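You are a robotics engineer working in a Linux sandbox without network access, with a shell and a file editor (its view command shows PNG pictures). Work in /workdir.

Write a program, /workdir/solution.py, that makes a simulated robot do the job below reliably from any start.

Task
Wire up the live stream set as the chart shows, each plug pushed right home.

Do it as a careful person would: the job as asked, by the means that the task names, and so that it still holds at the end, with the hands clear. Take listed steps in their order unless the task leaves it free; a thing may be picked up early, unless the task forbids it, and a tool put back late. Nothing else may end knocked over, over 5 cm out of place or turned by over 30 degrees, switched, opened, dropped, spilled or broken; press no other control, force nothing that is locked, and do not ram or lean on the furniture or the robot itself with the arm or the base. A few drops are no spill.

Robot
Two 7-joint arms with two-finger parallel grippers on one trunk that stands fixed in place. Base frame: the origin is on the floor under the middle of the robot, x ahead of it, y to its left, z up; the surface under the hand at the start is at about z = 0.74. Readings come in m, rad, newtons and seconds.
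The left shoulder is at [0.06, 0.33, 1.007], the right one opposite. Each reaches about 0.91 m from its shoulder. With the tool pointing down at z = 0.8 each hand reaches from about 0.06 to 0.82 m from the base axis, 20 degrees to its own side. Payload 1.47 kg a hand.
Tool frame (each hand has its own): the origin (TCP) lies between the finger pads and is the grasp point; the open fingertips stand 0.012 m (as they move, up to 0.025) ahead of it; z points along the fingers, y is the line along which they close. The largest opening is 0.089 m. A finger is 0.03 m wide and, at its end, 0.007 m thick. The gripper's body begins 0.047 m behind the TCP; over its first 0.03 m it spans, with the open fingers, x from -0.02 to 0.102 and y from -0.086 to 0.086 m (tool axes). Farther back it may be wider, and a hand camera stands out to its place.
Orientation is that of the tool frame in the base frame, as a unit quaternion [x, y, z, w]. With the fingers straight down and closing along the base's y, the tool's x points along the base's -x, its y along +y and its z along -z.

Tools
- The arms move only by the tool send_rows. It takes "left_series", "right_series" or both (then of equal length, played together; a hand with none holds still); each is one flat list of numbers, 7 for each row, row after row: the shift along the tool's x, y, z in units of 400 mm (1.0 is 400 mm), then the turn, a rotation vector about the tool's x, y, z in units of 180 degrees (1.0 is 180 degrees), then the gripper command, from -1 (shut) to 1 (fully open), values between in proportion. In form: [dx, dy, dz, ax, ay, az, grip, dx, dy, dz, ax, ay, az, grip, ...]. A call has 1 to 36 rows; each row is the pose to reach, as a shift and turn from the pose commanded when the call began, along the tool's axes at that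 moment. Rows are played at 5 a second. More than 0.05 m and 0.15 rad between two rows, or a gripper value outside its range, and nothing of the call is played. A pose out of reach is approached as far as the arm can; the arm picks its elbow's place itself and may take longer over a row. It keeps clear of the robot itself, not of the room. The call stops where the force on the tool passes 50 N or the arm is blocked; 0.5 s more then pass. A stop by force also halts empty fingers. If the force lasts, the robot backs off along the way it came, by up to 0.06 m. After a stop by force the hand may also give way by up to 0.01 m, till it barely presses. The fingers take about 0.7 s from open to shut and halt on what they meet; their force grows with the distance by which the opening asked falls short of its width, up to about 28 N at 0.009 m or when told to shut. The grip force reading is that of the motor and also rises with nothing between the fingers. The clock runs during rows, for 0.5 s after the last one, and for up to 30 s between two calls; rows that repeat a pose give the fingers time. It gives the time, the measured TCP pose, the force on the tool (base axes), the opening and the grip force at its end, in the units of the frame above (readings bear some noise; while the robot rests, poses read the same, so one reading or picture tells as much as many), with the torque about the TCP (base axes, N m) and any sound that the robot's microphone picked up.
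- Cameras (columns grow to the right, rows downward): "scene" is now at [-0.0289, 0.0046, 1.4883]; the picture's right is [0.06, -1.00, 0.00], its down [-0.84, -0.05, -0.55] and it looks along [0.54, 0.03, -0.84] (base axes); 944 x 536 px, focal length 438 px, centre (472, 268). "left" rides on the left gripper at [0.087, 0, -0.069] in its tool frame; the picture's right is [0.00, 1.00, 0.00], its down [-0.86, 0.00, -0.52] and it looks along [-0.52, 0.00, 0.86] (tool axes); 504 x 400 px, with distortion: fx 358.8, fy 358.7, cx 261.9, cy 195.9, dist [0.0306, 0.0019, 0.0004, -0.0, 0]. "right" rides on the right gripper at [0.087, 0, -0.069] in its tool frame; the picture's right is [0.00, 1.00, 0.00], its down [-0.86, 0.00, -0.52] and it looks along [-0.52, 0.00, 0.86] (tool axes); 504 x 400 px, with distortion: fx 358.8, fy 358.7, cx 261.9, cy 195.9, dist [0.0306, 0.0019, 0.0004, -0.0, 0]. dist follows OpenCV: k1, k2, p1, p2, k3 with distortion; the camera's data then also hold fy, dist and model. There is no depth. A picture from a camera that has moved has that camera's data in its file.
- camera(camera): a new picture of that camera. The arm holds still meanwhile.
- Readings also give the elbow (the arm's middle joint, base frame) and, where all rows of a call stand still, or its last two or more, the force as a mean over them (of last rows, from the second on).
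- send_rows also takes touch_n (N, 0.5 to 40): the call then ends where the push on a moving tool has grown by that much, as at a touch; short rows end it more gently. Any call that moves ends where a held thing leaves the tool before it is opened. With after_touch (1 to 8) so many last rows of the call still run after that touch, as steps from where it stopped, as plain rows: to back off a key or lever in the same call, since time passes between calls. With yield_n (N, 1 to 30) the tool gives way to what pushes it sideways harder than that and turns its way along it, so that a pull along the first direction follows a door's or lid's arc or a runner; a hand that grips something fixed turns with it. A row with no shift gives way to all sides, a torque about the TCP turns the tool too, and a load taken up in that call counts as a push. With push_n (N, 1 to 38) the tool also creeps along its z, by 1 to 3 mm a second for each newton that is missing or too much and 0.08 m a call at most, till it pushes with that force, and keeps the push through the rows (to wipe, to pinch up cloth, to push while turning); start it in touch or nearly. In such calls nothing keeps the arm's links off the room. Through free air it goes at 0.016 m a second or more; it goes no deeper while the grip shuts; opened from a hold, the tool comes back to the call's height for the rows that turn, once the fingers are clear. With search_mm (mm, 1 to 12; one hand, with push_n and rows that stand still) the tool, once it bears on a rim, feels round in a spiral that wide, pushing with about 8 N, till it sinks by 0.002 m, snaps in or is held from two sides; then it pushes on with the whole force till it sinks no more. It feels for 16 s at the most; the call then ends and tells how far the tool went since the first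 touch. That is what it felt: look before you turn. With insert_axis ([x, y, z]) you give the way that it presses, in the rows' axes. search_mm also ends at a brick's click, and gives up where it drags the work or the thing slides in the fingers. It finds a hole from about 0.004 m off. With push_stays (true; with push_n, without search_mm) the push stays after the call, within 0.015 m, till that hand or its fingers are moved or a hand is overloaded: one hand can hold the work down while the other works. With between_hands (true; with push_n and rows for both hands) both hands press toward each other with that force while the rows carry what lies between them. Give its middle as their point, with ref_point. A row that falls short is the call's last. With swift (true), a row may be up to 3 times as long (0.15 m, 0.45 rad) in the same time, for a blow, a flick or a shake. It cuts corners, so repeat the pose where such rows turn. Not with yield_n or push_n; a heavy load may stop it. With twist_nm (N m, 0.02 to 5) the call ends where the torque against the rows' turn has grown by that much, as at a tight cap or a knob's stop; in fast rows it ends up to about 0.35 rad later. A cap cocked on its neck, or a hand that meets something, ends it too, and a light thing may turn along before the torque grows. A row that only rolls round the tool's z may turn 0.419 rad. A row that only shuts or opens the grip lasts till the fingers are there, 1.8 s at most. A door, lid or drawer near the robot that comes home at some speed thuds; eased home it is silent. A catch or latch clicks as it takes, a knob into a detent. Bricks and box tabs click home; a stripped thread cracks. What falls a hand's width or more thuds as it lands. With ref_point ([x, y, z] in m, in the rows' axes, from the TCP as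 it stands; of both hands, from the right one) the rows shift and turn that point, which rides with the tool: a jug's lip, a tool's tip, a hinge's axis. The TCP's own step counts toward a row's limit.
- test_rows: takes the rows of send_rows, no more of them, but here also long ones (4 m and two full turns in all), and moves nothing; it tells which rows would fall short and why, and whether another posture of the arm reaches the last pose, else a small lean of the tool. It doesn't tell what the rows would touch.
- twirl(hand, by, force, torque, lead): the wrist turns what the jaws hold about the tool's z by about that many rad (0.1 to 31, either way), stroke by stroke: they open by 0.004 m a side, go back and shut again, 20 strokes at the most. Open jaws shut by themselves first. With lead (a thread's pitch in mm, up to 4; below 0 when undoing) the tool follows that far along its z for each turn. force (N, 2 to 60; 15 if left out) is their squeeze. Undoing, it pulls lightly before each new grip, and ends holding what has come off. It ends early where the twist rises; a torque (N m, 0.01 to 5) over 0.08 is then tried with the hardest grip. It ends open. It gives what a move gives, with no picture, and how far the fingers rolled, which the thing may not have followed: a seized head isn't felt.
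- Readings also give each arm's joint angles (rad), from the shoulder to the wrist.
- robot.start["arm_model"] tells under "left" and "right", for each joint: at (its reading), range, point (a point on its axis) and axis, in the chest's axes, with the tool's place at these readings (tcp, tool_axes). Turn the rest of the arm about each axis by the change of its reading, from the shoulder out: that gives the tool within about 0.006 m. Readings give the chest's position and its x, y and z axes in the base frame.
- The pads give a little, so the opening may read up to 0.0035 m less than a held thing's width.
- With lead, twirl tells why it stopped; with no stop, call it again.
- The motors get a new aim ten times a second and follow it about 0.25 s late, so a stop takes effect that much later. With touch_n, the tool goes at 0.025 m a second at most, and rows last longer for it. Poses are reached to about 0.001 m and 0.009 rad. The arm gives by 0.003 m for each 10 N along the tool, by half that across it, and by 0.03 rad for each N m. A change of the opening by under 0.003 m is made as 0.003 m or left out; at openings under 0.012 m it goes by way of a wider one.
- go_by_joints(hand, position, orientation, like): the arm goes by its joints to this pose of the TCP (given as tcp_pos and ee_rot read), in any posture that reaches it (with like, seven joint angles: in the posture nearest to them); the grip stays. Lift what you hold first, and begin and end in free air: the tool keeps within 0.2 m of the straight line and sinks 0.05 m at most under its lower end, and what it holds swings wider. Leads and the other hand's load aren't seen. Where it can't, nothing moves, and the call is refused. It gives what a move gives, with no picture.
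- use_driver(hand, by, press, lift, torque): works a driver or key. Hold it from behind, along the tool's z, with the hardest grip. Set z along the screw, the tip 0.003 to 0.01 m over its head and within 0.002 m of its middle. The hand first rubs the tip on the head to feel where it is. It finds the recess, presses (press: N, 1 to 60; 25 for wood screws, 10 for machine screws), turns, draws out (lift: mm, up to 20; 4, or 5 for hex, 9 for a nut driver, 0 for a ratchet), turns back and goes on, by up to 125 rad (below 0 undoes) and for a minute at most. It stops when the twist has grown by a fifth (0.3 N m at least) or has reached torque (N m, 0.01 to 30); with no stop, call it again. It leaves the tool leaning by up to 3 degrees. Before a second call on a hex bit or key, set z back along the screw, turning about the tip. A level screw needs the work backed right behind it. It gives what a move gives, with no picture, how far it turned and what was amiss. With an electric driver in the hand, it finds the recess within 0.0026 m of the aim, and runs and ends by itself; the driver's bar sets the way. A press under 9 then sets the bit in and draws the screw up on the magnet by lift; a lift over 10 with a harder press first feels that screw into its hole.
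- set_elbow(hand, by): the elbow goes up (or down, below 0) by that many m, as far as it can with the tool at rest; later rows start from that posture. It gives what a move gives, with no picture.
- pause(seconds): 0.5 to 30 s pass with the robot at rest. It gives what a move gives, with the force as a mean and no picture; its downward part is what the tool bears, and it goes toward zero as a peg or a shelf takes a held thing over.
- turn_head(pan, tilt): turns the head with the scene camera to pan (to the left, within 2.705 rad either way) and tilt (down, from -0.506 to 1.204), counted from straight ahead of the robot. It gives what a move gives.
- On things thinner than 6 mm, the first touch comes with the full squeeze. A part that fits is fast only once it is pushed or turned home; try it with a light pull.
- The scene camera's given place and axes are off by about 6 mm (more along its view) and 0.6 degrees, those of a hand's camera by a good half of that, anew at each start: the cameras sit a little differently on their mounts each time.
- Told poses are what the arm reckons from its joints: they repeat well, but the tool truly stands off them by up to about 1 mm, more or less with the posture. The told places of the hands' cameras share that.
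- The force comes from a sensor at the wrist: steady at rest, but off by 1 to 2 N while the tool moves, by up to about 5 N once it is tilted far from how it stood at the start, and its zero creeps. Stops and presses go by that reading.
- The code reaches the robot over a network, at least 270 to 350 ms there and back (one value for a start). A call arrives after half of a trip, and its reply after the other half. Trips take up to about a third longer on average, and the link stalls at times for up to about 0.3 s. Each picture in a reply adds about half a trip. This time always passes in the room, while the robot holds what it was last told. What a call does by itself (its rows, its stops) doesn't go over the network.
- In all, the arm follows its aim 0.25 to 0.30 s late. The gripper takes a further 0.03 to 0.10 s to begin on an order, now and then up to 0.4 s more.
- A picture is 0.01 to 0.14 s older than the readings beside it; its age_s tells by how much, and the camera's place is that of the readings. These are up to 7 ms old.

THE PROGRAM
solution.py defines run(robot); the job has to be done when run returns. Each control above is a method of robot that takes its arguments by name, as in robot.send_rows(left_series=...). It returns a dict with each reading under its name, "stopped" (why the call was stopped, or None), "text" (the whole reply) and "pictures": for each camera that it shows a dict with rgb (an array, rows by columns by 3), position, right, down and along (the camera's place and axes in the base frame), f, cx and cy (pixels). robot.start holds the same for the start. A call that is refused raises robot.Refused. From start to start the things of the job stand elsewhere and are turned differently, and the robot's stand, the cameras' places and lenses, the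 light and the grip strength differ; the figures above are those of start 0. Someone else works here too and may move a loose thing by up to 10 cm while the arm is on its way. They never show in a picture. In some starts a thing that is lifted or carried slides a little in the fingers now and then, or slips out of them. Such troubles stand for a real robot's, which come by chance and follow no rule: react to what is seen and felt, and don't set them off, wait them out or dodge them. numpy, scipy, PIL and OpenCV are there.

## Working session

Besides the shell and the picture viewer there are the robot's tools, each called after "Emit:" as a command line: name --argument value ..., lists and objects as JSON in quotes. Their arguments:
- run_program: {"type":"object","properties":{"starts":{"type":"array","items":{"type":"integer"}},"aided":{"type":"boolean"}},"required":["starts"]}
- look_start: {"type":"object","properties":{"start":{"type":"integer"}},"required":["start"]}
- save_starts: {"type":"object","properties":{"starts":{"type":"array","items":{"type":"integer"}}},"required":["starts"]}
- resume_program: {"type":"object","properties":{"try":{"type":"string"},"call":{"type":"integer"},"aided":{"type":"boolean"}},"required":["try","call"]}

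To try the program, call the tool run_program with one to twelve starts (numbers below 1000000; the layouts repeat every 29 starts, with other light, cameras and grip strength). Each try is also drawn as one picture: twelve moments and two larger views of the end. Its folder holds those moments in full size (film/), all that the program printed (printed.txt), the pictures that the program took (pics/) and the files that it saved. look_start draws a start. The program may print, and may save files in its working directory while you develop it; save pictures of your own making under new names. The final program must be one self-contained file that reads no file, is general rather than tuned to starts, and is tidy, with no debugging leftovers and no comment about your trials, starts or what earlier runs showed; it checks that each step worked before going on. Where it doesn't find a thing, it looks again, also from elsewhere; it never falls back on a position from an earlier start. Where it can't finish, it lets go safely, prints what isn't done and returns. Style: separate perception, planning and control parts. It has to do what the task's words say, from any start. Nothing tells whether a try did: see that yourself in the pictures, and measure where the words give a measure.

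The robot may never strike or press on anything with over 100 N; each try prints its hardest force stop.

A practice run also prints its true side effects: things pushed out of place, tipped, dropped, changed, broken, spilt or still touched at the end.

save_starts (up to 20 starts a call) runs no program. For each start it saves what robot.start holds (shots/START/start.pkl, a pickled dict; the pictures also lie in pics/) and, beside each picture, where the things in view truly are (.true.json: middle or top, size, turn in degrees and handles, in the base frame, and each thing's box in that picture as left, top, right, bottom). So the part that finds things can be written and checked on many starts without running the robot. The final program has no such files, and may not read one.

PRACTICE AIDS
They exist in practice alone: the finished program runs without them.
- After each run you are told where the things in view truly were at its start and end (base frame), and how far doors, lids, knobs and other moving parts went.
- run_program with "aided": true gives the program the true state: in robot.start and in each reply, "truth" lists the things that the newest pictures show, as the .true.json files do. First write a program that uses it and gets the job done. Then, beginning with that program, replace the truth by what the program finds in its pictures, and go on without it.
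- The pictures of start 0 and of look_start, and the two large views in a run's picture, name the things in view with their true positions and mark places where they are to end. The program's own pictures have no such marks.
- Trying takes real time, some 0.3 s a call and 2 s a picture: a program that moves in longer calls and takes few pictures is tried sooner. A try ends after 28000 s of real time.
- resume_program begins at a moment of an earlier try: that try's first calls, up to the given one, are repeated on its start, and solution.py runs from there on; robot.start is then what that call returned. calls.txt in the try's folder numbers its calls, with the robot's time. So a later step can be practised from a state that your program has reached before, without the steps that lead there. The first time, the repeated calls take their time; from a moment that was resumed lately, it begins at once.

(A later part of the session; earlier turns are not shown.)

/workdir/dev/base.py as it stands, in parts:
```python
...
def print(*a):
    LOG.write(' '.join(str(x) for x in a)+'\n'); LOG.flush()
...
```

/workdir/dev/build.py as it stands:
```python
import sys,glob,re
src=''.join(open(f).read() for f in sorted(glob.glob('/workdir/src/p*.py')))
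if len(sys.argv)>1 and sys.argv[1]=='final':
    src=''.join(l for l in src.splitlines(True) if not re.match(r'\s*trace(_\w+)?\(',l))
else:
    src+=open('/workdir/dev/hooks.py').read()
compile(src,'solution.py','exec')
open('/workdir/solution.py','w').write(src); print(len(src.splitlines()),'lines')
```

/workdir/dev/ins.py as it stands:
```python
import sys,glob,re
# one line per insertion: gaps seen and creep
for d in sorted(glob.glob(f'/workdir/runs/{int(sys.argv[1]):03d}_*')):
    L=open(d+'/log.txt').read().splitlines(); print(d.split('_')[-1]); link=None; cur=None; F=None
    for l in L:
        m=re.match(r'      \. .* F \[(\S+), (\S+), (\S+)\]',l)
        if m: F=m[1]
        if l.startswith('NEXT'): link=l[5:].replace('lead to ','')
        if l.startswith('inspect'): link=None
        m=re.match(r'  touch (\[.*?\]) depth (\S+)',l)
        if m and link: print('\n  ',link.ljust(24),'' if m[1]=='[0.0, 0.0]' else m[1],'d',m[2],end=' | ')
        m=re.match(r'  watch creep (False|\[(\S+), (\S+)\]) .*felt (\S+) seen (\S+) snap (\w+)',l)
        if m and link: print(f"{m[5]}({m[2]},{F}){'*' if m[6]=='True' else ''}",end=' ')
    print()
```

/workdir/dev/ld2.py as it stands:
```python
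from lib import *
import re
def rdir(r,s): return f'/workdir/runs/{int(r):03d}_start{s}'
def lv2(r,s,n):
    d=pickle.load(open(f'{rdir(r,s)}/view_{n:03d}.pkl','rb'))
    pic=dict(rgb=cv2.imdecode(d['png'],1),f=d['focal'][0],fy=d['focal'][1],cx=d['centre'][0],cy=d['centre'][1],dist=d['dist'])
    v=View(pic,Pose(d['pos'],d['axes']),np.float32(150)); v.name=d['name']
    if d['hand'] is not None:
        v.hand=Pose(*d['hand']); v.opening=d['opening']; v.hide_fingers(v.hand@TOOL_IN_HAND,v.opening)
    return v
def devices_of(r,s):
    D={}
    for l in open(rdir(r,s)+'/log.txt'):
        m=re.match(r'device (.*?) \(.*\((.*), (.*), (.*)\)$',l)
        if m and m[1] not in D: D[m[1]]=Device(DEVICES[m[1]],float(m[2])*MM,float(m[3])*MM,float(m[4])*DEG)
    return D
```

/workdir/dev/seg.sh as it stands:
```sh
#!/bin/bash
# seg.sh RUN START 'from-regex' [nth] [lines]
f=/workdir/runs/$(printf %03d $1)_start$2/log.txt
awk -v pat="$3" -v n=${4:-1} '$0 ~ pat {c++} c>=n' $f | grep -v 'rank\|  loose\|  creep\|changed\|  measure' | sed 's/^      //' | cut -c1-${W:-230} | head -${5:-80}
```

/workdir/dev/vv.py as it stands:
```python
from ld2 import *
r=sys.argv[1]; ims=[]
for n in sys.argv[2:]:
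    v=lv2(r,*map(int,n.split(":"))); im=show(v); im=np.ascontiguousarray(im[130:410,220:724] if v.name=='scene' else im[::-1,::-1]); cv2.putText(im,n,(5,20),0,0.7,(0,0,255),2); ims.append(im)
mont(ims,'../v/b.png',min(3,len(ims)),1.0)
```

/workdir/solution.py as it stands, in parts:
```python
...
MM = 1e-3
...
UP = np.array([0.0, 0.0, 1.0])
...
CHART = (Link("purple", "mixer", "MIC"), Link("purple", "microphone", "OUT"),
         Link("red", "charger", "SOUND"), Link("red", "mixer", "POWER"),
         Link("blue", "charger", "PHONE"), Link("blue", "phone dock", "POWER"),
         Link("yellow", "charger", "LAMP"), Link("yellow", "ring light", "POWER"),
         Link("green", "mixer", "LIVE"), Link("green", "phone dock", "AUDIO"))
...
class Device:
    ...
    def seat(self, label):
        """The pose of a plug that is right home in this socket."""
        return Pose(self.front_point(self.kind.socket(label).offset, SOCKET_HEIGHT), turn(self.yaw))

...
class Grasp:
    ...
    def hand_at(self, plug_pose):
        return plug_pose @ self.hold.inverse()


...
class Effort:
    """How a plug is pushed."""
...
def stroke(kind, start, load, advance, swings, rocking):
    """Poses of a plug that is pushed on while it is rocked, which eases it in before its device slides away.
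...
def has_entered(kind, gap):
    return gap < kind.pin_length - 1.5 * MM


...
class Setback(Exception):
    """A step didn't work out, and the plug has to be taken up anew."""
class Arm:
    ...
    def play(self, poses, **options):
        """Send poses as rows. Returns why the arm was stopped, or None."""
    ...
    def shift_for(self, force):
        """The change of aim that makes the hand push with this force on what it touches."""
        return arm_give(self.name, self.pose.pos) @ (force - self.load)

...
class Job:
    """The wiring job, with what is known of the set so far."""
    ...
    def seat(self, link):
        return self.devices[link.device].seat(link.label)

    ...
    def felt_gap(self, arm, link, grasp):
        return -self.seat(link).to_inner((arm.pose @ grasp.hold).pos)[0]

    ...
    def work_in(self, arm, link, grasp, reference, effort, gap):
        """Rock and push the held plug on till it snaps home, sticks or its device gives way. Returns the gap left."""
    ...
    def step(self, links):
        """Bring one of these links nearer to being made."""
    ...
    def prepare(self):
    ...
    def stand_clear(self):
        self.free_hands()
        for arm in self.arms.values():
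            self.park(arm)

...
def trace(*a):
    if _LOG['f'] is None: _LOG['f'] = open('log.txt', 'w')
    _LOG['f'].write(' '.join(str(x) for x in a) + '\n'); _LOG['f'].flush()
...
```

```bash
cd /workdir; cat src/p3_plugs.py
```

```text
# =============================================================================
# Perception: leads and plugs
# =============================================================================

@dataclass(frozen=True, eq=False)
class Plug:
    lead: str
    kind: PlugKind
    pose: Pose

    @property
    def middle(self):
        return self.pose.to_outer([-self.kind.length / 2, 0.0, 0.0])

    @property
    def tail(self):
        return self.pose.to_outer([-self.kind.length - SLEEVE_LENGTH, 0.0, 0.0])

    def at(self, pose):
        return Plug(self.lead, self.kind, pose)

    def corners(self, margin):
        """The corners of a box about its body and sleeve."""
        kind = self.kind
        half = np.array([kind.width, kind.height]) / 2 + margin
        return self.pose.to_outer(box_corners((-kind.length - SLEEVE_LENGTH, margin), *zip(-half, half)))


@lru_cache(maxsize=None)
def plug_pattern(kind, yaw, step):
    """Weights for a plug seen from above, centred on its body: positive on it, negative around it."""
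    local = table_grid((0, 0), [kind.length / 2 + 20 * MM] * 2, step, 0.0) @ turn(yaw)
    along, across = local[..., 0], abs(local[..., 1])
    beside, beyond = across - kind.width / 2, abs(along) - kind.length / 2
    body = (beside < -0.5 * MM) & (beyond < -0.5 * MM)
    tail = (along < 0) & (beyond > 0) & (beyond < 18 * MM)
    parts = ((body, 0.42), (tail & (across < 1.6 * MM), 0.08),
             ((beyond < 0) & (beside > 1.5 * MM) & (beside < 5 * MM), -0.22),
             (tail & (beyond > 4 * MM) & (across > 5 * MM) & (across < 9 * MM), -0.12),
             ((along > 0) & (beyond > 4 * MM) & (beyond < 14 * MM) & (across < 5 * MM), -0.16))
    return sum(part * weight / part.sum() for part, weight in parts).astype(np.float32)


def search_plugs(view, lead, kind, middle, reach, step):
    """Plugs of one lead and kind that lie within reach of a place: (score, plug). A clear plug scores near 1."""
    grid = table_grid(middle, np.add(reach, 0.03), step, TABLE_Z + kind.height / 2)
    own = np.clip(view.sample(view.cover[lead], grid) / 0.3 - 1, -1, 1)
    others = view.sample(view.any_lead(but=lead), grid)
    known = (view.sample(view.unhidden, grid) > 0.5) & ((others < 0.3) | (own > 0))
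    signs = np.where(known, own, -0.2).astype(np.float32)
    yaws = np.arange(-180, 180, 10) * DEG
    scores = np.array([cv2.filter2D(signs, -1, plug_pattern(kind, yaw, step)) for yaw in yaws])
    best = scores.max(axis=0)
    found = []
    while best.max() > 0.4 and len(found) < 4:
        place = np.unravel_index(best.argmax(), best.shape)
        around = scores[(slice(None), *place)]
        index = around.argmax()
        yaw = yaws[index] + 10 * DEG * peak_offset(around.take([index - 1, index, index + 1], mode="wrap"))
        found.append((float(best[place]), Plug(lead, kind, Pose(grid[place], turn(yaw)).ahead(kind.length / 2))))
        for taken in (grid[place], grid[place] - 0.015 * heading(yaw)):
            best[np.linalg.norm(grid - taken, axis=-1) < 0.018] = 0
    return found


def find_plugs(view, lead, kinds, middle, reach, step):
    """The plugs of a lead that lie within reach of a place, each as the kind that suits it best; best first."""
    matches = [match for kind in kinds for match in search_plugs(view, lead, kind, middle, reach, step)]
    distinct = []
    for score, plug in sorted(matches, key=lambda match: -match[0]):
        if all(np.linalg.norm(plug.middle - other.middle) > 0.02 for _, other in distinct):
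            distinct.append((score, plug))
    return distinct


def crowding(view, plug):
    """The share of the room for the fingers at a plug that other leads take up."""
    room = plug.pose.to_outer(table_grid((-0.018, 0.0), (0.019, plug.kind.width / 2 + 0.011), 1.5 * MM, 0.0))
    return float(np.mean(view.sample(view.any_lead(but=plug.lead), room) > 0.25))


@lru_cache(maxsize=None)
def plug_parts(kind):
    """The body and the sleeve as convex shapes: (corners, radius of the rounding about them)."""
    angles = np.arange(24) * np.pi / 12

    def ring(x, radius):
        return np.c_[np.full(24, x), radius * np.cos(angles), radius * np.sin(angles)]

    ends = (-kind.rounding, kind.rounding - kind.length)
    half_width, half_height = kind.width / 2 - kind.rounding, kind.height / 2 - kind.rounding
    if kind.is_round:
        body = np.vstack([ring(x, half_width) for x in ends])
    else:
        body = np.array([(x, y * half_width, z * half_height) for x in ends for y in (-1, 1) for z in (-1, 1)])
    sleeve = np.vstack([ring(-kind.length, SLEEVE_RADII[0]), ring(-kind.length - SLEEVE_LENGTH, SLEEVE_RADII[1])])
    return (body, kind.rounding), (sleeve, 0.0)


def plug_outline(view, kind, pose):
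    """Points along a plug's outline: their place in the plug, the way out in the picture, and the rounding in pixels."""
    points, outward, rounding = [], [], []
    for corners, radius in plug_parts(kind):
        pixels = view.project(pose.to_outer(corners)).astype(np.float32)
        hull = cv2.convexHull(pixels, returnPoints=False).ravel()
        for a, b in zip(hull, np.roll(hull, -1)):
            side = pixels[b] - pixels[a]
            count = int(np.clip(np.linalg.norm(side) / 3, 1, 12))
            points += [corners[a] + (corners[b] - corners[a]) * (i + 0.5) / count for i in range(count)]
            outward += [unit(np.array([side[1], -side[0]]))] * count
            rounding += [radius] * count
    depth = view.pose.to_inner(pose.to_outer(points))[:, 2]
    return np.array(points), np.array(outward), np.array(rounding) * view.focal[0] / depth


def fit_plug(views, plug, spread_mm, spread_deg, reaches=(8, 4, 2.5)):
    """A plug as its outline in some views places it, and the share of the outline that fits in the worst.

    The spreads tell how far it may be from where it is expected, along and about its own axes.
    """
    lead, kind, expected = plug.lead, plug.kind, plug.pose
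    change = np.zeros(7)                 # the last unknown is how much blur swells the outline
    spread = np.r_[np.multiply(spread_mm, MM), np.multiply(spread_deg, DEG), 0.3]
    for reach in reaches:
        pose, traced = expected.nudged(change[:6]), []
        for view in views:
            points, outward, rounding = plug_outline(view, kind, pose)
            pixels = view.project(pose.to_outer(points)) + rounding[:, None] * outward
            edges, rise = find_edges(-cv2.GaussianBlur(view.tint[lead], (0, 0), 0.7), pixels, outward, reach)
            inside, outside = (read_pixels(view.cover[lead], edges + side * outward) for side in (-2.5, 3))
            clear = view.sees(edges, 4) & (rise > 0.01) & (inside > 0.5) & (outside < 0.5)
            traced.append((view, points[clear], outward[clear],
                           edges[clear] - (rounding[:, None] * outward)[clear], len(points)))

        def misses_by_view(trial):
            pose = expected.nudged(trial[:6])
            return [((view.project(pose.to_outer(points)) - edges) * outward).sum(axis=1) + trial[6]
                    for view, points, outward, edges, _ in traced]
        change = robust_fit(lambda trial: np.concatenate(misses_by_view(trial)), change, spread, noise=reach / 5)
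    fitting = min(np.sum(abs(misses) < 1.0) / count for misses, (*_, count) in zip(misses_by_view(change), traced))
    return plug.at(expected.nudged(change[:6])), fitting


def measure_plug(views, rough, kinds):
    """A loose plug from some near views, or None. One that nearly lies flat is taken to do so."""
    fits = []
    for kind in kinds:
        flat = Pose(np.r_[rough.middle[:2], TABLE_Z + kind.height / 2], turn(rough.pose.yaw)).ahead(kind.length / 2)
        lying, _ = fit_plug(views, Plug(rough.lead, kind, flat), (4, 4, 0.01), (0.01, 0.01, 10))
        free, fitting = fit_plug(views, lying, (4, 4, 4), (0.01 if kind.is_round else 8, 10, 10))
        change = lying.pose.change_to(free.pose)
        trace("  measure", kind.name, round(fitting, 2), mm(free.middle - lying.middle), deg(change[3:]))
        is_flat = free.middle[2] - lying.middle[2] < 2.2 * MM and abs(change[4]) < 5.5 * DEG
        fits.append((fitting, lying if is_flat else free))
    fitting, plug = max(fits, key=lambda fit: fit[0])
    return plug if fitting > 0.25 else None


def lead_votes(view, plug):
    """For each lead, 1 where a view shows it, -1 where it plainly isn't, and 0 where it may be hidden.

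    The plug itself doesn't count as a part of its lead.
    """
    own = np.zeros(view.grey.shape, np.uint8)
    for corners, radius in plug_parts(plug.kind):
        outline = cv2.convexHull(view.project(plug.pose.to_outer(corners)).round().astype(np.int32))
        cv2.fillConvexPoly(own, outline, 1)
        cv2.polylines(own, [outline], True, 1, thickness=7 + int(4 * radius / MM))
    empty = (view.any_lead() < 0.45) & (own == 0)
    return {lead: (np.float32((cover > 0.45) & ((own == 0) | (lead != plug.lead))) - empty) * view.unhidden
            for lead, cover in view.cover.items()}


def cord_tops(views, plug, reach):
    """For each lead, points on the upper side of its cord about a plug: where the views agree that it is."""
    votes = [lead_votes(view, plug) for view in views]
    grid = table_grid(plug.middle, (reach, reach), 1 * MM, TABLE_Z)
    heights = {lead: np.zeros(grid.shape[:2]) for lead in LEAD_COLOURS}
    for height in np.arange(2, 40, 2.5) * MM:
        pixels = [np.clip(view.project(grid + height * UP), -9, 9999).astype(np.float32) for view in views]
        for lead in LEAD_COLOURS:
            cast = np.array([cv2.remap(vote[lead], at, None, cv2.INTER_LINEAR) for vote, at in zip(votes, pixels)])
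            agreed = (cast.min(axis=0) > -0.5) & ((cast > 0.5).sum(axis=0) >= (1 if height < 3 * MM else 2))
            heights[lead][agreed] = height
    return {lead: (grid + top[..., None] * UP)[top > 0] for lead, top in heights.items()}


def follow_cord(plug, tops):
    """Poses along a plug's own cord, each pointing toward the plug, for as far as the cord is seen."""
    place, way, poses, lost = plug.tail, -heading(plug.pose.yaw), [], 0
    while lost < 3 and len(poses) < 12:
        ahead = place + 9 * MM * way
        near = tops[np.linalg.norm((tops - ahead)[:, :2], axis=1) < 7 * MM]
        lost = 0 if len(near) > 15 else lost + 1
        if not lost:
            ahead = near.mean(axis=0)
            way = unit(way + unit((ahead - place) * [1, 1, 0]))
            poses.append(Pose(np.r_[ahead[:2], TABLE_Z], turn(np.arctan2(-way[1], -way[0]))))
        place = ahead
    return poses


def measure_held(view, expected, pitch_spread_deg):
    """A plug between the fingers, or None. One view can't tell its height from its place, so the height is kept."""
    plug, fitting = fit_plug([view], expected, (3, 0.3, 0.05), (0.01, pitch_spread_deg, 1))
    trace("  held", round(fitting, 2), mm(expected.pose.change_to(plug.pose)[:3]), deg(expected.pose.change_to(plug.pose)[3:]))
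    return plug if fitting > 0.2 else None


def measure_gap(view, seated, expected_gap):
    """How far a plug in a socket is from being home, or None if it isn't seen there."""
    plug, fitting = fit_plug([view], seated.at(seated.pose.ahead(-expected_gap)), (3, 1, 0.2), (1, 3, 2))
    trace("  gap fit", round(fitting, 2), mm(seated.pose.change_to(plug.pose)[:3]), deg(seated.pose.change_to(plug.pose)[3:]))
    return -seated.pose.to_inner(plug.pose.pos)[0] if fitting > 0.2 else None
```

```bash
cd /workdir; cat > dev/x4.py <<'E'


def _push(self, arm, link, grasp, force, advance, swings, rocking):
    down = DOWN[0]
    load = arm.shift_for(force * self.seat(link).axes[:, 0] - down * UP)
    poses = stroke(link.kind, arm.aim @ grasp.hold, load, advance, swings, rocking)
    if arm.play([grasp.hand_at(pose) for pose in poses]):
        raise Setback("the push was stopped")
DOWN = [0.0]
Job.push = _push
def _work_home(self, arm, link, grasp, earlier):
    reference = earlier, self.devices[link.device]
    DOWN[0] = 0.0
    gap = self.work_in(arm, link, grasp, reference, Effort((7.0,), 1.0, -1 * MM), self.felt_gap(arm, link, grasp))
    if link in self.felt_home or not has_entered(link.kind, gap):
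        return gap
    trace("  DOWN")
    DOWN[0] = 12.0
    gap = self.work_in(arm, link, grasp, reference, Effort((11.0, 14.0, 17.0, 20.0), 1.0, 6 * MM), gap)
    DOWN[0] = 0.0
    return gap
Job.work_home = _work_home
def run(robot):
    job = Job(robot)
    job.prepare()
    for link in (CHART[3], CHART[2], CHART[5], CHART[6], CHART[9]):
        for _ in range(3):
            if link not in job.gaps:
                job.step([link])
    job.stand_clear()
    print([str(l) for l in job.gaps if l not in job.felt_home])
E
python3 dev/build.py; cat dev/x4.py >> solution.py
```

```text
2006 lines
```

Emit:
run_program --starts '[57,63,53]'

```text
start 57: the program ran to its end; ended at 373 s after 181 calls; force stops 0; side effects: none; picture: runs/024_start57/film.png
truly, at the start (base frame, m): purple lead middle [0.518, 0.357, 0.743]; purple plug middle [0.655, 0.377, 0.747], turned -104.0 degrees; purple plug middle [0.628, 0.273, 0.747], turned -104.0 degrees; red lead middle [0.497, 0.08, 0.744]; red plug middle [0.601, 0.152, 0.745], turned -77.0 degrees; red plug middle [0.622, 0.047, 0.745], turned -81.0 degrees; green lead middle [0.447, -0.016, 0.743]; green plug middle [0.57, -0.019, 0.746], turned -119.0 degrees; green plug middle [0.539, -0.117, 0.746], turned -117.0 degrees; blue lead middle [0.509, -0.252, 0.742]; blue plug middle [0.583, -0.207, 0.745], turned -56.0 degrees; blue plug middle [0.644, -0.296, 0.745], turned -56.0 degrees; yellow lead middle [0.368, -0.342, 0.739]; yellow plug middle [0.481, -0.279, 0.746], turned -86.0 degrees; yellow plug middle [0.489, -0.386, 0.746], turned -86.0 degrees; mixer middle [0.744, 0.134, 0.779], turned -97.0 degrees
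truly, at the end (base frame, m): purple lead middle [0.518, 0.357, 0.743]; purple plug middle [0.655, 0.377, 0.747], turned -104.0 degrees; purple plug middle [0.628, 0.273, 0.747], turned -104.0 degrees; red lead middle [0.573, 0.028, 0.755]; red plug middle [0.666, 0.121, 0.774], turned -96.0 degrees; red plug middle [0.696, -0.021, 0.773], turned -86.0 degrees; green lead middle [0.585, -0.127, 0.752]; green plug middle [0.649, -0.053, 0.748], turned -104.0 degrees; green plug middle [0.741, -0.197, 0.773], turned -90.0 degrees; blue lead middle [0.578, -0.239, 0.75]; blue plug middle [0.617, -0.184, 0.745], turned -34.0 degrees; blue plug middle [0.737, -0.245, 0.774], turned -90.0 degrees; yellow lead middle [0.537, -0.205, 0.743]; yellow plug middle [0.697, -0.115, 0.764], turned -89.0 degrees; yellow plug middle [0.508, -0.392, 0.747], turned -174.0 degrees
['yellow lead to charger LAMP']

start 63: the program ran to its end; ended at 459 s after 199 calls; force stops 0; side effects: none; picture: runs/024_start63/film.png
truly, at the start (base frame, m): purple lead middle [0.505, 0.294, 0.743]; purple plug middle [0.627, 0.357, 0.747], turned -85.0 degrees; purple plug middle [0.638, 0.249, 0.747], turned -86.0 degrees; red lead middle [0.488, 0.242, 0.743]; red plug middle [0.607, 0.291, 0.745], turned -92.0 degrees; red plug middle [0.6, 0.183, 0.745], turned -93.0 degrees; green lead middle [0.491, 0.055, 0.743]; green plug middle [0.621, 0.037, 0.746], turned -122.0 degrees; green plug middle [0.563, -0.054, 0.746], turned -122.0 degrees; blue lead middle [0.496, -0.205, 0.743]; blue plug middle [0.609, -0.145, 0.745], turned -87.0 degrees; blue plug middle [0.615, -0.253, 0.745], turned -87.0 degrees; yellow lead middle [0.384, -0.161, 0.74]; yellow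 plug middle [0.516, -0.136, 0.746], turned -102.0 degrees; yellow plug middle [0.478, -0.244, 0.747], turned -103.0 degrees; mixer middle [0.768, 0.19, 0.779], turned -80.0 degrees
truly, at the end (base frame, m): purple lead middle [0.505, 0.294, 0.743]; purple plug middle [0.627, 0.357, 0.747], turned -85.0 degrees; purple plug middle [0.638, 0.249, 0.747], turned -86.0 degrees; red lead middle [0.576, 0.077, 0.75]; red plug middle [0.697, 0.154, 0.773], turned -77.0 degrees; red plug middle [0.634, 0.114, 0.746], turned -73.0 degrees; green lead middle [0.551, -0.074, 0.749]; green plug middle [0.635, 0.057, 0.746], turned -66.0 degrees; green plug middle [0.683, -0.164, 0.773], turned -91.0 degrees; blue lead middle [0.534, -0.202, 0.749]; blue plug middle [0.609, -0.145, 0.745], turned -87.0 degrees; blue plug middle [0.678, -0.211, 0.774], turned -92.0 degrees; yellow lead middle [0.53, -0.068, 0.75]; yellow plug middle [0.691, -0.058, 0.773], turned -107.0 degrees; yellow plug middle [0.507, -0.228, 0.747], turned -170.0 degrees
['yellow lead to charger LAMP']

start 53: the program ran to its end; ended at 423 s after 196 calls; force stops 0; side effects: none; picture: runs/024_start53/film.png
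truly, at the start (base frame, m): purple lead middle [0.455, 0.455, 0.743]; purple plug middle [0.593, 0.455, 0.747], turned -113.0 degrees; purple plug middle [0.551, 0.356, 0.747], turned -113.0 degrees; red lead middle [0.437, 0.159, 0.743]; red plug middle [0.523, 0.254, 0.745], turned -67.0 degrees; red plug middle [0.565, 0.154, 0.745], turned -67.0 degrees; green lead middle [0.488, 0.029, 0.743]; green plug middle [0.595, 0.105, 0.746], turned -79.0 degrees; green plug middle [0.615, -0.001, 0.746], turned -79.0 degrees; blue lead middle [0.457, -0.152, 0.743]; blue plug middle [0.574, -0.1, 0.745], turned -91.0 degrees; blue plug middle [0.573, -0.208, 0.745], turned -91.0 degrees; yellow lead middle [0.328, -0.141, 0.74]; yellow plug middle [0.445, -0.087, 0.746], turned -90.0 degrees; yellow plug middle [0.445, -0.195, 0.746], turned -90.0 degrees; mixer middle [0.7, 0.226, 0.779], turned -91.0 degrees
truly, at the end (base frame, m): purple lead middle [0.455, 0.455, 0.743]; purple plug middle [0.593, 0.455, 0.747], turned -113.0 degrees; purple plug middle [0.551, 0.356, 0.747], turned -113.0 degrees; red lead middle [0.533, 0.128, 0.756]; red plug middle [0.624, 0.206, 0.774], turned -91.0 degrees; red plug middle [0.667, 0.073, 0.774], turned -89.0 degrees; green lead middle [0.512, -0.046, 0.749]; green plug middle [0.599, 0.1, 0.746], turned -42.0 degrees; green plug middle [0.632, -0.117, 0.773], turned -82.0 degrees; blue lead middle [0.495, -0.16, 0.749]; blue plug middle [0.575, -0.1, 0.745], turned -90.0 degrees; blue plug middle [0.635, -0.165, 0.774], turned -81.0 degrees; yellow lead middle [0.497, -0.023, 0.75]; yellow plug middle [0.671, -0.019, 0.774], turned -89.0 degrees; yellow plug middle [0.448, -0.171, 0.747], turned -169.0 degrees
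[]
```

```bash
cd /workdir; python3 dev/ins.py 024 | cut -c1-260; for s in 57 63 53; do echo == $s; grep -E -B4 'watch creep|DOWN' runs/024_start$s/log.txt | grep -E '^      \.|watch|DOWN' | sed -E 's/ J \[[^]]*\]//' | cut -c1-170 | head -70; done
```

```text
start53

   red mixer POWER           d -0.8 | 4.4(-0.0,-5.6) 2.2(-0.1,-14.6) -0.0(0.2,-12.9)* 
   red charger SOUND         d 1.9 | 3.4(0.4,-6.6) 0.5(0.1,-10.8) -1.0(0.3,-13.8)* 
   blue phone dock POWER     d -0.2 | 4.5(0.3,-7.6) 
   blue phone dock POWER    [0.0, 1.5] d 0.2 | 4.4(-0.1,-8.9) 2.9(0.4,-14.6) -0.3(0.3,-13.7)* 
   yellow charger LAMP       d 3.9 | 2.7(-0.2,-7.0) -0.6(0.2,-14.2)* 
   green phone dock AUDIO    d 9.7 | 2.4(0.5,-6.6) 0.0(0.8,-14.4)* 
start57

   red mixer POWER           d 1.4 | 2.9(0.0,-10.4) -0.4(0.1,-13.1)* 
   red charger SOUND         d -0.2 | 
   red charger SOUND        [0.0, 1.5] d 4.3 | 0.0(-0.2,-6.1) -1.4(0.8,-14.9)* 
   blue phone dock POWER     d -0.6 | 4.4(0.3,-7.9) 2.7(0.2,-13.5) -0.8(0.3,-12.2)* 
   yellow charger LAMP       d 8.9 | None(0.9,-0.2) None(0.8,1.2) 
   green phone dock AUDIO    d 7.2 | 3.4(0.1,-5.1) 1.6(0.3,-9.7) -0.1(0.6,-11.6)* 
start63

   red mixer POWER           d 1.7 | 3.9(0.1,-7.6) 2.4(0.4,-14.6) 0.0(0.7,-11.5)* 
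   blue phone dock POWER     d 3.0 | 0.8(0.3,-6.7) -0.6(-0.2,-14.2)* 
   yellow charger LAMP       d 3.6 | 3.6(0.3,-6.3) 1.7(1.7,-2.2) 1.1(3.8,-5.2) 
   green phone dock AUDIO    d 6.3 | 4.8(0.4,-4.2) 3.8(0.8,-10.0) 3.2(2.0,-10.1) 3.1(2.5,-11.2) 2.9(3.9,-12.4) 2.5(4.9,-11.5) -1.5(5.5,-12.9)* 
== 57
      . l 91.3 [658.5, 121.6, 796.3] [-7.3, 0.5, -0.0] err [-4.2, -0.3, 0.2] 0.7 F [-10.4, 0.7, 4.9] w 13.9 
  watch creep [0.0, -0.1] (684.1, 141.1, -7.0) felt 3.5 seen 2.9 snap False
  DOWN
      . l 100.0 [662.3, 121.0, 796.0] [-7.3, 0.0, 0.5] err [-4.2, -1.1, 3.6] 0.7 F [-13.1, 0.0, 9.4] w 13.9 
  watch creep [0.1, -0.1] (684.2, 141.0, -7.0) felt -0.4 seen -0.4 snap True
      . l 154.9 [687.4, -22.2, 797.4] [4.9, -7.6, 0.1] err [-3.1, -0.9, 1.5] 0.3 F [-6.1, 0.7, 0.7] w 18.0 
  watch creep [-0.2, 0.4] (714.0, -65.2, 4.6) felt -0.1 seen 0.0 snap False
  DOWN
      . l 163.6 [689.5, -21.7, 797.3] [4.7, -7.6, 0.0] err [-5.6, -3.4, 7.8] 0.4 F [-14.9, 2.6, 10.3] w 18.0 
  watch creep [0.8, 0.3] (715.0, -65.3, 4.6) felt -1.3 seen -1.4 snap True
      . r 210.5 [727.0, -245.2, 796.1] [-0.3, 0.5, -0.2] err [-2.7, 0.6, -0.1] 0.6 F [-7.9, -1.2, 3.4] w 13.9 
  watch creep [0.3, 0.1] (752.0, -221.4, -0.1) felt 4.8 seen 4.4 snap False
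  DOWN
      . r 216.9 [728.8, -245.0, 796.0] [-0.3, 0.6, -0.0] err [-4.1, 1.8, 2.4] 0.4 F [-13.5, -0.8, 7.3] w 13.9 
  watch creep [0.2, 0.3] (751.9, -221.3, -0.1) felt 3.0 seen 2.7 snap False
      . r 225.8 [732.2, -245.4, 795.6] [-0.1, 0.2, -0.0] err [-3.0, 1.8, 4.4] 0.4 F [-12.2, -0.9, 10.3] w 13.9 
  watch creep [0.3, 0.2] (752.0, -221.3, -0.1) felt -0.5 seen -0.8 snap True
      . r 276.1 [688.0, -115.0, 797.4] [6.7, -15.1, 0.0] err [-0.0, -0.6, 0.1] 0.1 F [-0.2, -0.3, -0.4] w 0.0 
  watch creep [0.9, 0.5] (715.1, -65.4, 4.0) felt -3.0 seen None snap False
  DOWN
      . r 282.4 [693.4, -114.9, 795.0] [6.7, -15.4, 0.1] err [0.1, 0.2, 1.3] 0.4 F [1.2, 0.0, 1.6] w 0.0 
  watch creep [0.8, 0.4] (715.1, -65.4, 4.0) felt -8.6 seen None snap False
      . r 329.4 [727.4, -198.4, 794.3] [1.1, 0.5, 0.1] err [-3.6, -0.1, 0.6] 0.5 F [-5.1, -0.3, 2.2] w 11.9 
  watch creep [0.1, -0.3] (752.2, -221.9, 1.0) felt 4.0 seen 3.4 snap False
  DOWN
      . r 335.8 [730.2, -197.8, 793.1] [1.0, 0.5, 0.3] err [-5.0, 1.0, 2.3] 0.6 F [-9.7, -0.1, 5.0] w 11.9 
  watch creep [0.3, 0.4] (752.4, -221.2, 1.0) felt 1.4 seen 1.6 snap False
      . r 344.6 [733.3, -197.0, 792.1] [1.0, 0.5, 0.0] err [-4.2, 1.6, 4.5] 0.5 F [-11.6, -0.5, 8.3] w 11.9 
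  watch creep [0.6, 0.8] (752.7, -220.9, 1.0) felt -1.5 seen -0.1 snap True
== 63
      . l 87.9 [688.9, 153.0, 795.8] [10.3, 0.3, 0.3] err [-4.2, -0.4, -0.1] 0.3 F [-7.6, 1.4, 2.0] w 13.9 
  watch creep [0.1, 0.1] (708.7, 179.5, 10.3) felt 3.7 seen 3.9 snap False
  DOWN
      . l 94.1 [690.6, 153.3, 795.9] [10.4, 0.3, 0.3] err [-6.1, -1.9, 3.1] 0.2 F [-14.6, 2.6, 7.4] w 13.9 
  watch creep [0.4, -0.1] (709.0, 179.3, 10.3) felt 2.2 seen 2.4 snap False
      . l 102.8 [693.3, 154.3, 795.6] [10.0, -0.2, -0.4] err [-4.5, -2.5, 5.3] 0.9 F [-11.5, 0.4, 9.5] w 13.9 
  watch creep [0.7, 0.2] (709.3, 179.6, 10.3) felt -0.4 seen 0.0 snap True
      . r 283.2 [667.3, -213.4, 795.4] [0.5, 0.1, -0.2] err [-3.8, 0.9, 0.5] 0.8 F [-6.7, -0.7, 4.0] w 13.9 
  watch creep [0.3, 0.1] (689.0, -189.4, -0.1) felt 1.5 seen 0.8 snap False
  DOWN
      . r 291.9 [669.3, -213.5, 795.2] [0.5, 0.2, -0.1] err [-6.0, 1.8, 3.8] 0.8 F [-14.2, -0.6, 10.7] w 13.9 
  watch creep [-0.2, -0.2] (688.5, -189.7, -0.1) felt -1.0 seen -0.6 snap True
      . r 335.4 [673.1, -47.7, 793.0] [-16.4, 0.3, -0.2] err [-3.5, 1.1, -0.6] 0.5 F [-6.3, -1.9, 1.5] w 12.8 
  watch creep [0.3, 0.2] (714.8, -11.6, -16.8) felt 3.5 seen 3.6 snap False
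  DOWN
      . r 341.7 [677.7, -50.9, 790.6] [-16.6, 0.5, -0.3] err [-3.2, 1.8, 0.1] 0.6 F [-2.2, 1.7, 0.1] w 12.8 
  watch creep [1.7, -2.5] (716.2, -14.3, -16.8) felt 0.3 seen 1.7 snap False
      . r 348.1 [683.5, -55.0, 787.3] [-16.4, 0.4, -0.6] err [-3.9, 0.4, 0.2] 0.7 F [-5.2, -1.2, 1.8] w 12.8 
  watch creep [3.8, -5.3] (718.2, -17.1, -16.8) felt -3.7 seen 1.1 snap False
      . r 393.0 [663.5, -164.9, 794.5] [-0.7, -0.1, -0.3] err [-3.1, 0.7, 0.4] 0.4 F [-4.2, 0.5, 1.1] w 12.1 
  watch creep [0.4, 0.0] (688.8, -189.2, -0.7) felt 5.1 seen 4.8 snap False
  DOWN
      . r 399.4 [666.2, -164.3, 792.5] [-0.8, 0.5, -0.3] err [-5.0, 1.7, 1.6] 0.8 F [-10.0, 0.1, 5.8] w 12.1 
  watch creep [0.8, 0.6] (689.2, -188.6, -0.7) felt 3.1 seen 3.8 snap False
      . r 405.6 [668.4, -163.8, 791.7] [-0.6, 0.5, -0.2] err [-4.8, 2.4, 2.5] 0.8 F [-10.1, 0.6, 5.9] w 12.1 
  watch creep [2.0, 1.6] (690.4, -187.6, -0.7) felt 2.0 seen 3.2 snap False
      . r 411.9 [670.0, -163.9, 790.9] [-0.3, 0.5, -0.2] err [-4.8, 2.0, 3.3] 1.0 F [-11.2, 0.5, 7.5] w 11.6 
  watch creep [2.5, 1.8] (690.9, -187.5, -0.7) felt 0.9 seen 3.1 snap False
      . r 418.1 [671.4, -163.8, 790.3] [-0.5, 0.5, -0.2] err [-5.4, 2.2, 3.9] 0.9 F [-12.4, 0.6, 8.6] w 11.6 
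  watch creep [3.9, 1.8] (692.3, -187.5, -0.7) felt 0.9 seen 2.9 snap False
      . r 424.4 [674.1, -163.7, 789.5] [-0.6, 0.5, -0.3] err [-5.5, 2.6, 4.0] 0.9 F [-11.5, 1.0, 8.4] w 11.6 
  watch creep [4.9, 2.2] (693.3, -187.1, -0.7) felt -0.8 seen 2.5 snap False
      . r 433.2 [678.5, -163.4, 788.8] [-0.7, 0.5, -0.2] err [-5.4, 2.0, 4.8] 0.8 F [-12.9, 0.1, 10.5] w 11.6 
  watch creep [5.5, 2.3] (694.0, -186.9, -0.7) felt -4.5 seen -1.5 snap True
== 53
      . l 91.7 [616.2, 206.3, 796.6] [-0.6, 0.6, -0.1] err [-2.1, -0.9, 0.2] 0.5 F [-5.6, 0.8, 0.7] w 13.9 
  watch creep [-0.0, -0.2] (640.4, 227.3, -1.2) felt 4.2 seen 4.4 snap False
  DOWN
      . l 98.2 [618.5, 206.3, 796.4] [-1.0, 0.5, -0.1] err [-4.2, -2.1, 3.3] 0.6 F [-14.6, 0.4, 8.7] w 13.9 
  watch creep [-0.1, -0.0] (640.3, 227.4, -1.2) felt 1.8 seen 2.2 snap False
      . l 107.0 [621.4, 205.8, 796.2] [-0.7, 0.5, -0.0] err [-3.7, -2.3, 5.1] 0.5 F [-12.9, -0.2, 9.0] w 13.9 
  watch creep [0.2, -0.0] (640.6, 227.4, -1.2) felt -0.8 seen -0.0 snap True
      . l 149.9 [659.9, 73.1, 796.3] [1.6, 0.9, 0.2] err [-3.6, -0.8, 0.7] 0.9 F [-6.6, 1.0, 2.5] w 18.2 
  watch creep [0.4, -0.1] (685.1, 28.3, 1.5) felt 3.9 seen 3.4 snap False
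  DOWN
      . l 156.3 [663.2, 73.3, 796.0] [1.6, 0.8, 0.1] err [-4.8, -2.4, 3.1] 0.8 F [-10.8, 0.9, 6.4] w 18.2 
  watch creep [0.1, -0.0] (684.8, 28.3, 1.5) felt 0.3 seen 0.5 snap False
      . l 165.2 [665.0, 73.5, 795.7] [1.5, 0.8, 0.1] err [-5.7, -3.6, 5.4] 0.9 F [-13.8, 1.5, 10.0] w 18.2 
  watch creep [0.3, -0.0] (685.0, 28.3, 1.5) felt -1.4 seen -1.0 snap True
      . r 209.1 [626.1, -166.6, 796.5] [8.6, 0.4, -0.3] err [-3.4, 0.3, -0.0] 0.5 F [-7.6, -0.6, 2.9] w 13.9 
  watch creep [0.3, 0.3] (648.0, -139.5, 8.3) felt 5.1 seen 4.5 snap False
      . r 221.5 [626.4, -166.6, 796.8] [8.9, 0.8, -0.1] err [-3.5, 0.5, 0.1] 0.7 F [-8.9, -1.5, 2.7] w 13.9 
  watch creep [-0.1, -0.1] (647.9, -139.5, 8.3) felt 4.9 seen 4.4 snap False
  DOWN
      . r 227.9 [628.3, -167.0, 796.5] [9.1, 0.3, 0.3] err [-4.4, 1.1, 2.5] 0.1 F [-14.6, -1.0, 8.2] w 13.9 
  watch creep [0.4, -0.1] (648.3, -139.6, 8.3) felt 3.3 seen 2.9 snap False
      . r 236.8 [631.4, -166.5, 796.3] [8.9, 0.3, 0.1] err [-3.6, 1.6, 4.7] 0.2 F [-13.7, -0.3, 10.0] w 13.9 
  watch creep [0.3, -0.1] (648.2, -139.6, 8.3) felt 0.1 seen -0.3 snap True
      . r 282.1 [662.1, -18.8, 794.4] [1.4, 0.1, 0.0] err [-4.2, 1.1, 0.6] 0.5 F [-7.0, -1.4, 3.8] w 12.9 
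  watch creep [-0.2, -0.0] (684.6, 27.5, 1.3) felt 2.8 seen 2.7 snap False
  DOWN
      . r 291.1 [665.9, -18.8, 794.3] [1.4, 0.6, 0.1] err [-6.1, 3.6, 4.5] 0.8 F [-14.2, -1.7, 9.7] w 12.9 
  watch creep [0.2, 0.4] (684.9, 27.9, 1.3) felt -0.4 seen -0.6 snap True
      . r 389.7 [621.3, -118.7, 793.7] [7.3, 0.3, -0.3] err [-3.5, 0.4, 0.0] 0.3 F [-6.6, -0.6, 3.6] w 11.6 
  watch creep [0.5, 0.2] (647.3, -139.9, 7.5) felt 2.5 seen 2.4 snap False
  DOWN
      . r 398.9 [624.2, -118.5, 793.0] [7.7, 0.4, -0.3] err [-6.0, 0.9, 3.4] 0.6 F [-14.4, -1.3, 11.6] w 11.6 
  watch creep [0.8, 0.1] (647.6, -140.0, 7.5) felt -0.1 seen 0.0 snap True
```

```bash
cd /workdir; W=200 dev/seg.sh 024 57 'grasp yellow lead to charger' 1 34; echo; W=200 dev/seg.sh 024 63 'grasp yellow lead to charger' 1 42;  echo; W=200 dev/seg.sh 024 63 'grasp green' 1 50 | grep -E 'view|gap fit'
```

```text
awk: fatal: cannot open file `/workdir/runs/020_start57/log.txt' for reading: No such file or directory
awk: fatal: cannot open file `/workdir/runs/020_start63/log.txt' for reading: No such file or directory
awk: fatal: cannot open file `/workdir/runs/020_start63/log.txt' for reading: No such file or directory
```

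```bash
cd /workdir; W=200 dev/seg.sh 24 57 'grasp yellow lead to charger' 1 30; echo; W=200 dev/seg.sh 24 63 'grasp yellow lead to charger' 1 38;  echo; W=200 dev/seg.sh 24 63 'grasp green' 1 55 | grep -E 'view|gap fit'
```

```text
  grasp yellow lead to charger LAMP right firm cost 6.5 open 34.8 angles [24.2, -15.0, -0.0] hold [25.1, -0.0, -30.6] place None
. r 255.2 [457.8, -285.3, 793.4] [24.2, -15.0, 0.1] err [-0.3, -0.0, -0.2] 0.1 F [0.5, -0.4, -0.0] w 34.5 J [-1.5, 0.4, 1.4, 2.6, -1.0, 0.3, -2.8] 
. r 257.5 [464.5, -283.0, 769.4] [24.2, -15.0, 0.1] err [0.3, -0.7, -0.2] 0.1 F [0.4, -0.1, -0.1] w 34.5 J [-1.2, 0.4, 1.1, 2.6, -1.1, 0.3, -2.7] 
. r 259.5 [464.4, -282.9, 769.8] [24.2, -15.1, 0.1] err [0.3, -0.5, 0.2] 0.1 F [0.8, -0.6, 0.8] w 12.5 J [-1.2, 0.4, 1.1, 2.6, -1.1, 0.3, -2.7] 
  width 12.5 z 0.3
view 40 right
  held 0.38 [1.3, -1.1, -0.0] [0.0, 0.1, -2.5]
. r 264.4 [659.7, -166.7, 847.4] [6.9, -15.2, -0.0] err [-0.1, -0.4, 0.4] 0.2 F [0.1, -0.0, -0.3] w 12.5 J [-0.5, 0.7, 1.0, 1.8, -0.9, 0.8, -2.4] 
view 41 right
  sight (715.0, -65.3, 4.6) (714.2, -65.8, 4.0)
  held 0.48 [0.6, -0.2, -0.0] [0.0, -2.0, -0.8]
. r 267.8 [669.0, -115.3, 797.1] [6.6, -15.1, 0.1] err [0.4, 0.1, -0.3] 0.1 F [0.1, -0.3, -0.4] w 12.5 J [-0.3, 0.9, 0.9, 1.7, -1.0, 0.8, -2.3] 
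view 42 right
  held 0.55 [-0.2, -0.5, -0.0] [0.0, -1.0, -1.0]
. r 270.2 [683.4, -114.1, 797.2] [6.6, -15.1, 0.1] err [-0.6, 0.3, 0.1] 0.1 F [0.2, -0.1, 0.0] w 0.0 J [-0.3, 0.9, 0.8, 1.6, -1.0, 0.8, -2.3] [('stopped', 'stopped in row 5 (right hand): the held thin
  touch [0.0, 0.0] depth 8.9 at [-0.6, 0.4, -0.1]
. r 276.1 [688.0, -115.0, 797.4] [6.7, -15.1, 0.0] err [-0.0, -0.6, 0.1] 0.1 F [-0.2, -0.3, -0.4] w 0.0 J [-0.3, 0.9, 0.8, 1.6, -1.0, 0.8, -2.4] 
view 43 right
  gap fit 0.06 [-4.1, -1.9, -0.0] [-0.0, -1.5, -0.1]
  watch creep [0.9, 0.5] (715.1, -65.4, 4.0) felt -3.0 seen None snap False
  DOWN
. r 282.4 [693.4, -114.9, 795.0] [6.7, -15.4, 0.1] err [0.1, 0.2, 1.3] 0.4 F [1.2, 0.0, 1.6] w 0.0 J [-0.3, 0.9, 0.8, 1.6, -0.9, 0.8, -2.4] 
view 44 right
  gap fit 0.0 [8.6, 0.0, 0.0] [0.0, 0.0, 0.0]
  watch creep [0.8, 0.4] (715.1, -65.4, 4.0) felt -8.6 seen None snap False
. r 284.7 [693.2, -115.1, 793.5] [6.6, -15.1, 0.1] err [-0.5, 0.0, -0.1] 0.0 F [0.2, -0.3, -0.4] w 20.0 J [-0.3, 0.9, 0.8, 1.6, -0.9, 0.8, -2.4] 
. r 286.3 [693.4, -115.3, 847.3] [6.6, -15.1, 0.2] err [-0.2, -0.2, 0.4] 0.1 F [0.2, -0.0, -0.3] w 20.0 J [-0.3, 0.8, 0.9, 1.5, -0.9, 0.9, -2.4] 
. r 291.4 [299.8, -500.2, 980.5] [-65.0, -0.1, 0.1] err [0.1, -0.3, 0.5] 0.1 F [0.4, 0.4, -0.0] w 88.7 J [-1.1, -0.7, 0.4, 2.6, 0.3, 1.2, -2.9] 
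swung right [299.6, -500.2, 980.2] [-0.2, 0.0, -0.3] [-0.052 -0.716 -0.461  2.552 -0.314  1.264 -2.318]
view 45 scene

  grasp yellow lead to charger LAMP right firm cost 5.5 open 19.7 angles [-12.4, 0.0, 0.0] hold [26.0, 0.0, -20.0] place None
. r 315.6 [505.2, -130.4, 791.5] [-12.5, -0.1, -0.1] err [-0.3, 0.1, -0.0] 0.2 F [0.3, 0.3, -0.2] w 19.2 J [-0.0, 0.4, 0.4, 2.2, -0.3, 0.7, -2.3] 
. r 317.8 [505.8, -130.4, 766.1] [-12.5, 0.4, 0.1] err [0.3, 0.2, -0.4] 0.4 F [0.1, 0.6, -0.3] w 19.2 J [0.0, 0.4, 0.4, 2.2, -0.3, 0.6, -2.3] 
. r 319.7 [506.0, -130.4, 766.1] [-12.5, 0.3, -0.0] err [0.5, 0.2, -0.4] 0.4 F [0.1, 0.2, 0.0] w 12.8 J [0.0, 0.4, 0.4, 2.2, -0.3, 0.6, -2.3] 
  width 12.8 z -0.4
view 42 right
  held 0.56 [0.1, 0.3, 0.0] [-0.0, -0.1, -0.1]
. r 323.8 [633.9, -87.9, 846.3] [-16.4, 0.3, 0.2] err [0.7, 0.4, -0.7] 0.3 F [-0.0, 0.4, -0.2] w 12.8 J [0.1, 0.7, 0.4, 1.5, -0.3, 1.0, -2.3] 
view 43 right
  sight (714.1, -11.9, -16.8) (714.5, -11.8, -16.8)
  held 0.53 [0.4, -0.2, -0.0] [-0.0, -1.1, 0.3]
. r 327.2 [660.9, -44.8, 794.1] [-16.9, 0.3, 0.2] err [-0.2, -0.7, 0.5] 0.3 F [0.1, 0.2, -0.4] w 12.8 J [0.2, 0.9, 0.4, 1.2, -0.3, 1.0, -2.2] 
view 44 right
  held 0.6 [0.4, -0.3, -0.0] [-0.0, -0.6, 0.3]
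  touch [0.0, 0.0] depth 3.6 at [-5.9, 0.2, -0.0]
. r 335.4 [673.1, -47.7, 793.0] [-16.4, 0.3, -0.2] err [-3.5, 1.1, -0.6] 0.5 F [-6.3, -1.9, 1.5] w 12.8 J [0.2, 1.0, 0.4, 1.2, -0.3, 1.1, -2.3] 
view 45 right
  gap fit 0.52 [-3.6, -0.4, -0.0] [-0.3, -0.7, -0.1]
  watch creep [0.3, 0.2] (714.8, -11.6, -16.8) felt 3.5 seen 3.6 snap False
  DOWN
. r 341.7 [677.7, -50.9, 790.6] [-16.6, 0.5, -0.3] err [-3.2, 1.8, 0.1] 0.6 F [-2.2, 1.7, 0.1] w 12.8 J [0.2, 1.0, 0.4, 1.1, -0.4, 1.1, -2.3] 
view 46 right
  gap fit 0.55 [-1.7, -0.3, -0.0] [-0.2, -3.4, -0.1]
  watch creep [1.7, -2.5] (716.2, -14.3, -16.8) felt 0.3 seen 1.7 snap False
. r 348.1 [683.5, -55.0, 787.3] [-16.4, 0.4, -0.6] err [-3.9, 0.4, 0.2] 0.7 F [-5.2, -1.2, 1.8] w 12.8 J [0.2, 1.0, 0.4, 1.1, -0.4, 1.1, -2.3] 
view 47 right
  gap fit 0.48 [-1.1, -0.2, 0.0] [-0.2, 1.9, -0.0]
  watch creep [3.8, -5.3] (718.2, -17.1, -16.8) felt -3.7 seen 1.1 snap False
. r 349.9 [683.5, -55.1, 787.4] [-16.4, 0.6, -0.4] err [0.0, -0.1, 0.1] 0.3 F [0.6, 0.4, 0.0] w 12.8 J [0.2, 1.0, 0.4, 1.1, -0.4, 1.1, -2.3] 
. r 351.6 [683.2, -54.7, 787.5] [-16.4, 0.5, -0.9] err [-0.4, 0.2, 0.2] 0.3 F [0.3, 0.3, -0.1] w 24.5 J [0.2, 1.0, 0.4, 1.1, -0.4, 1.1, -2.3] 
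. r 353.0 [682.8, -54.5, 846.5] [-16.4, 0.5, -0.9] err [-0.8, 0.3, -0.5] 0.3 F [0.3, 0.4, -0.3] w 24.5 J [0.2, 0.9, 0.4, 1.0, -0.3, 1.2, -2.3] 
. r 358.1 [301.1, -502.2, 978.7] [-64.8, 0.3, 0.1] err [2.5, 0.1, -1.3] 0.4 F [0.1, 0.5, -0.4] w 88.7 J [-0.6, -0.6, -0.0, 2.6, -0.0, 1.2, -2.6] 
view 48 scene
NEXT green lead to phone dock AUDIO
. r 363.5 [525.0, -54.0, 860.0] [0.1, -0.2, -0.2] err [1.0, -0.0, -1.0] 0.3 F [0.3, 0.3, -0.3] w 88.7 J [0.1, 0.4, 0.5, 1.9, -0.2, 0.9, -2.4] 
view 49 right
. r 366.2 [593.5, -8.2, 851.3] [0.0, 0.0, 0.3] err [-0.5, -0.2, 0.3] 0.3 F [0.4, 0.3, -0.2] w 88.7 J [0.2, 0.7, 0.5, 1.5, -0.3, 1.0, -2.4] 
view 50 right

view 52 right
view 53 right
view 54 right
view 55 right
  gap fit 0.53 [-4.8, 0.1, -0.1] [-0.1, 0.9, 0.0]
view 56 right
  gap fit 0.49 [-3.8, -0.1, -0.0] [0.0, -1.6, -0.0]
view 57 right
  gap fit 0.47 [-3.2, -0.4, -0.0] [0.0, -2.1, -0.2]
view 58 right
  gap fit 0.43 [-3.1, -0.5, -0.1] [0.0, -1.1, -0.0]
view 59 right
  gap fit 0.41 [-2.9, -0.9, -0.0] [0.0, -2.1, -0.7]
view 60 right
  gap fit 0.34 [-2.5, -0.6, -0.0] [0.0, -0.5, -0.3]
view 61 right
  gap fit 0.42 [1.5, -0.9, -0.0] [-0.0, -1.9, -1.0]
```

```bash
cd /workdir/dev; grep -h -o "stopped in row 5 (right hand): the held.*" ../runs/024_start57/log.txt | cut -c1-250; python3 vv.py 24 57:40 57:42 57:43 63:44 63:46 63:47 63:55 63:58 63:61
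```

```text
stopped in row 5 (right hand): the held thing left the tool; the commanded pose is now the measured one'), ('stopped in row 5 (right hand)', 'the held thing left the tool; the commanded pose is now the measured one')
```

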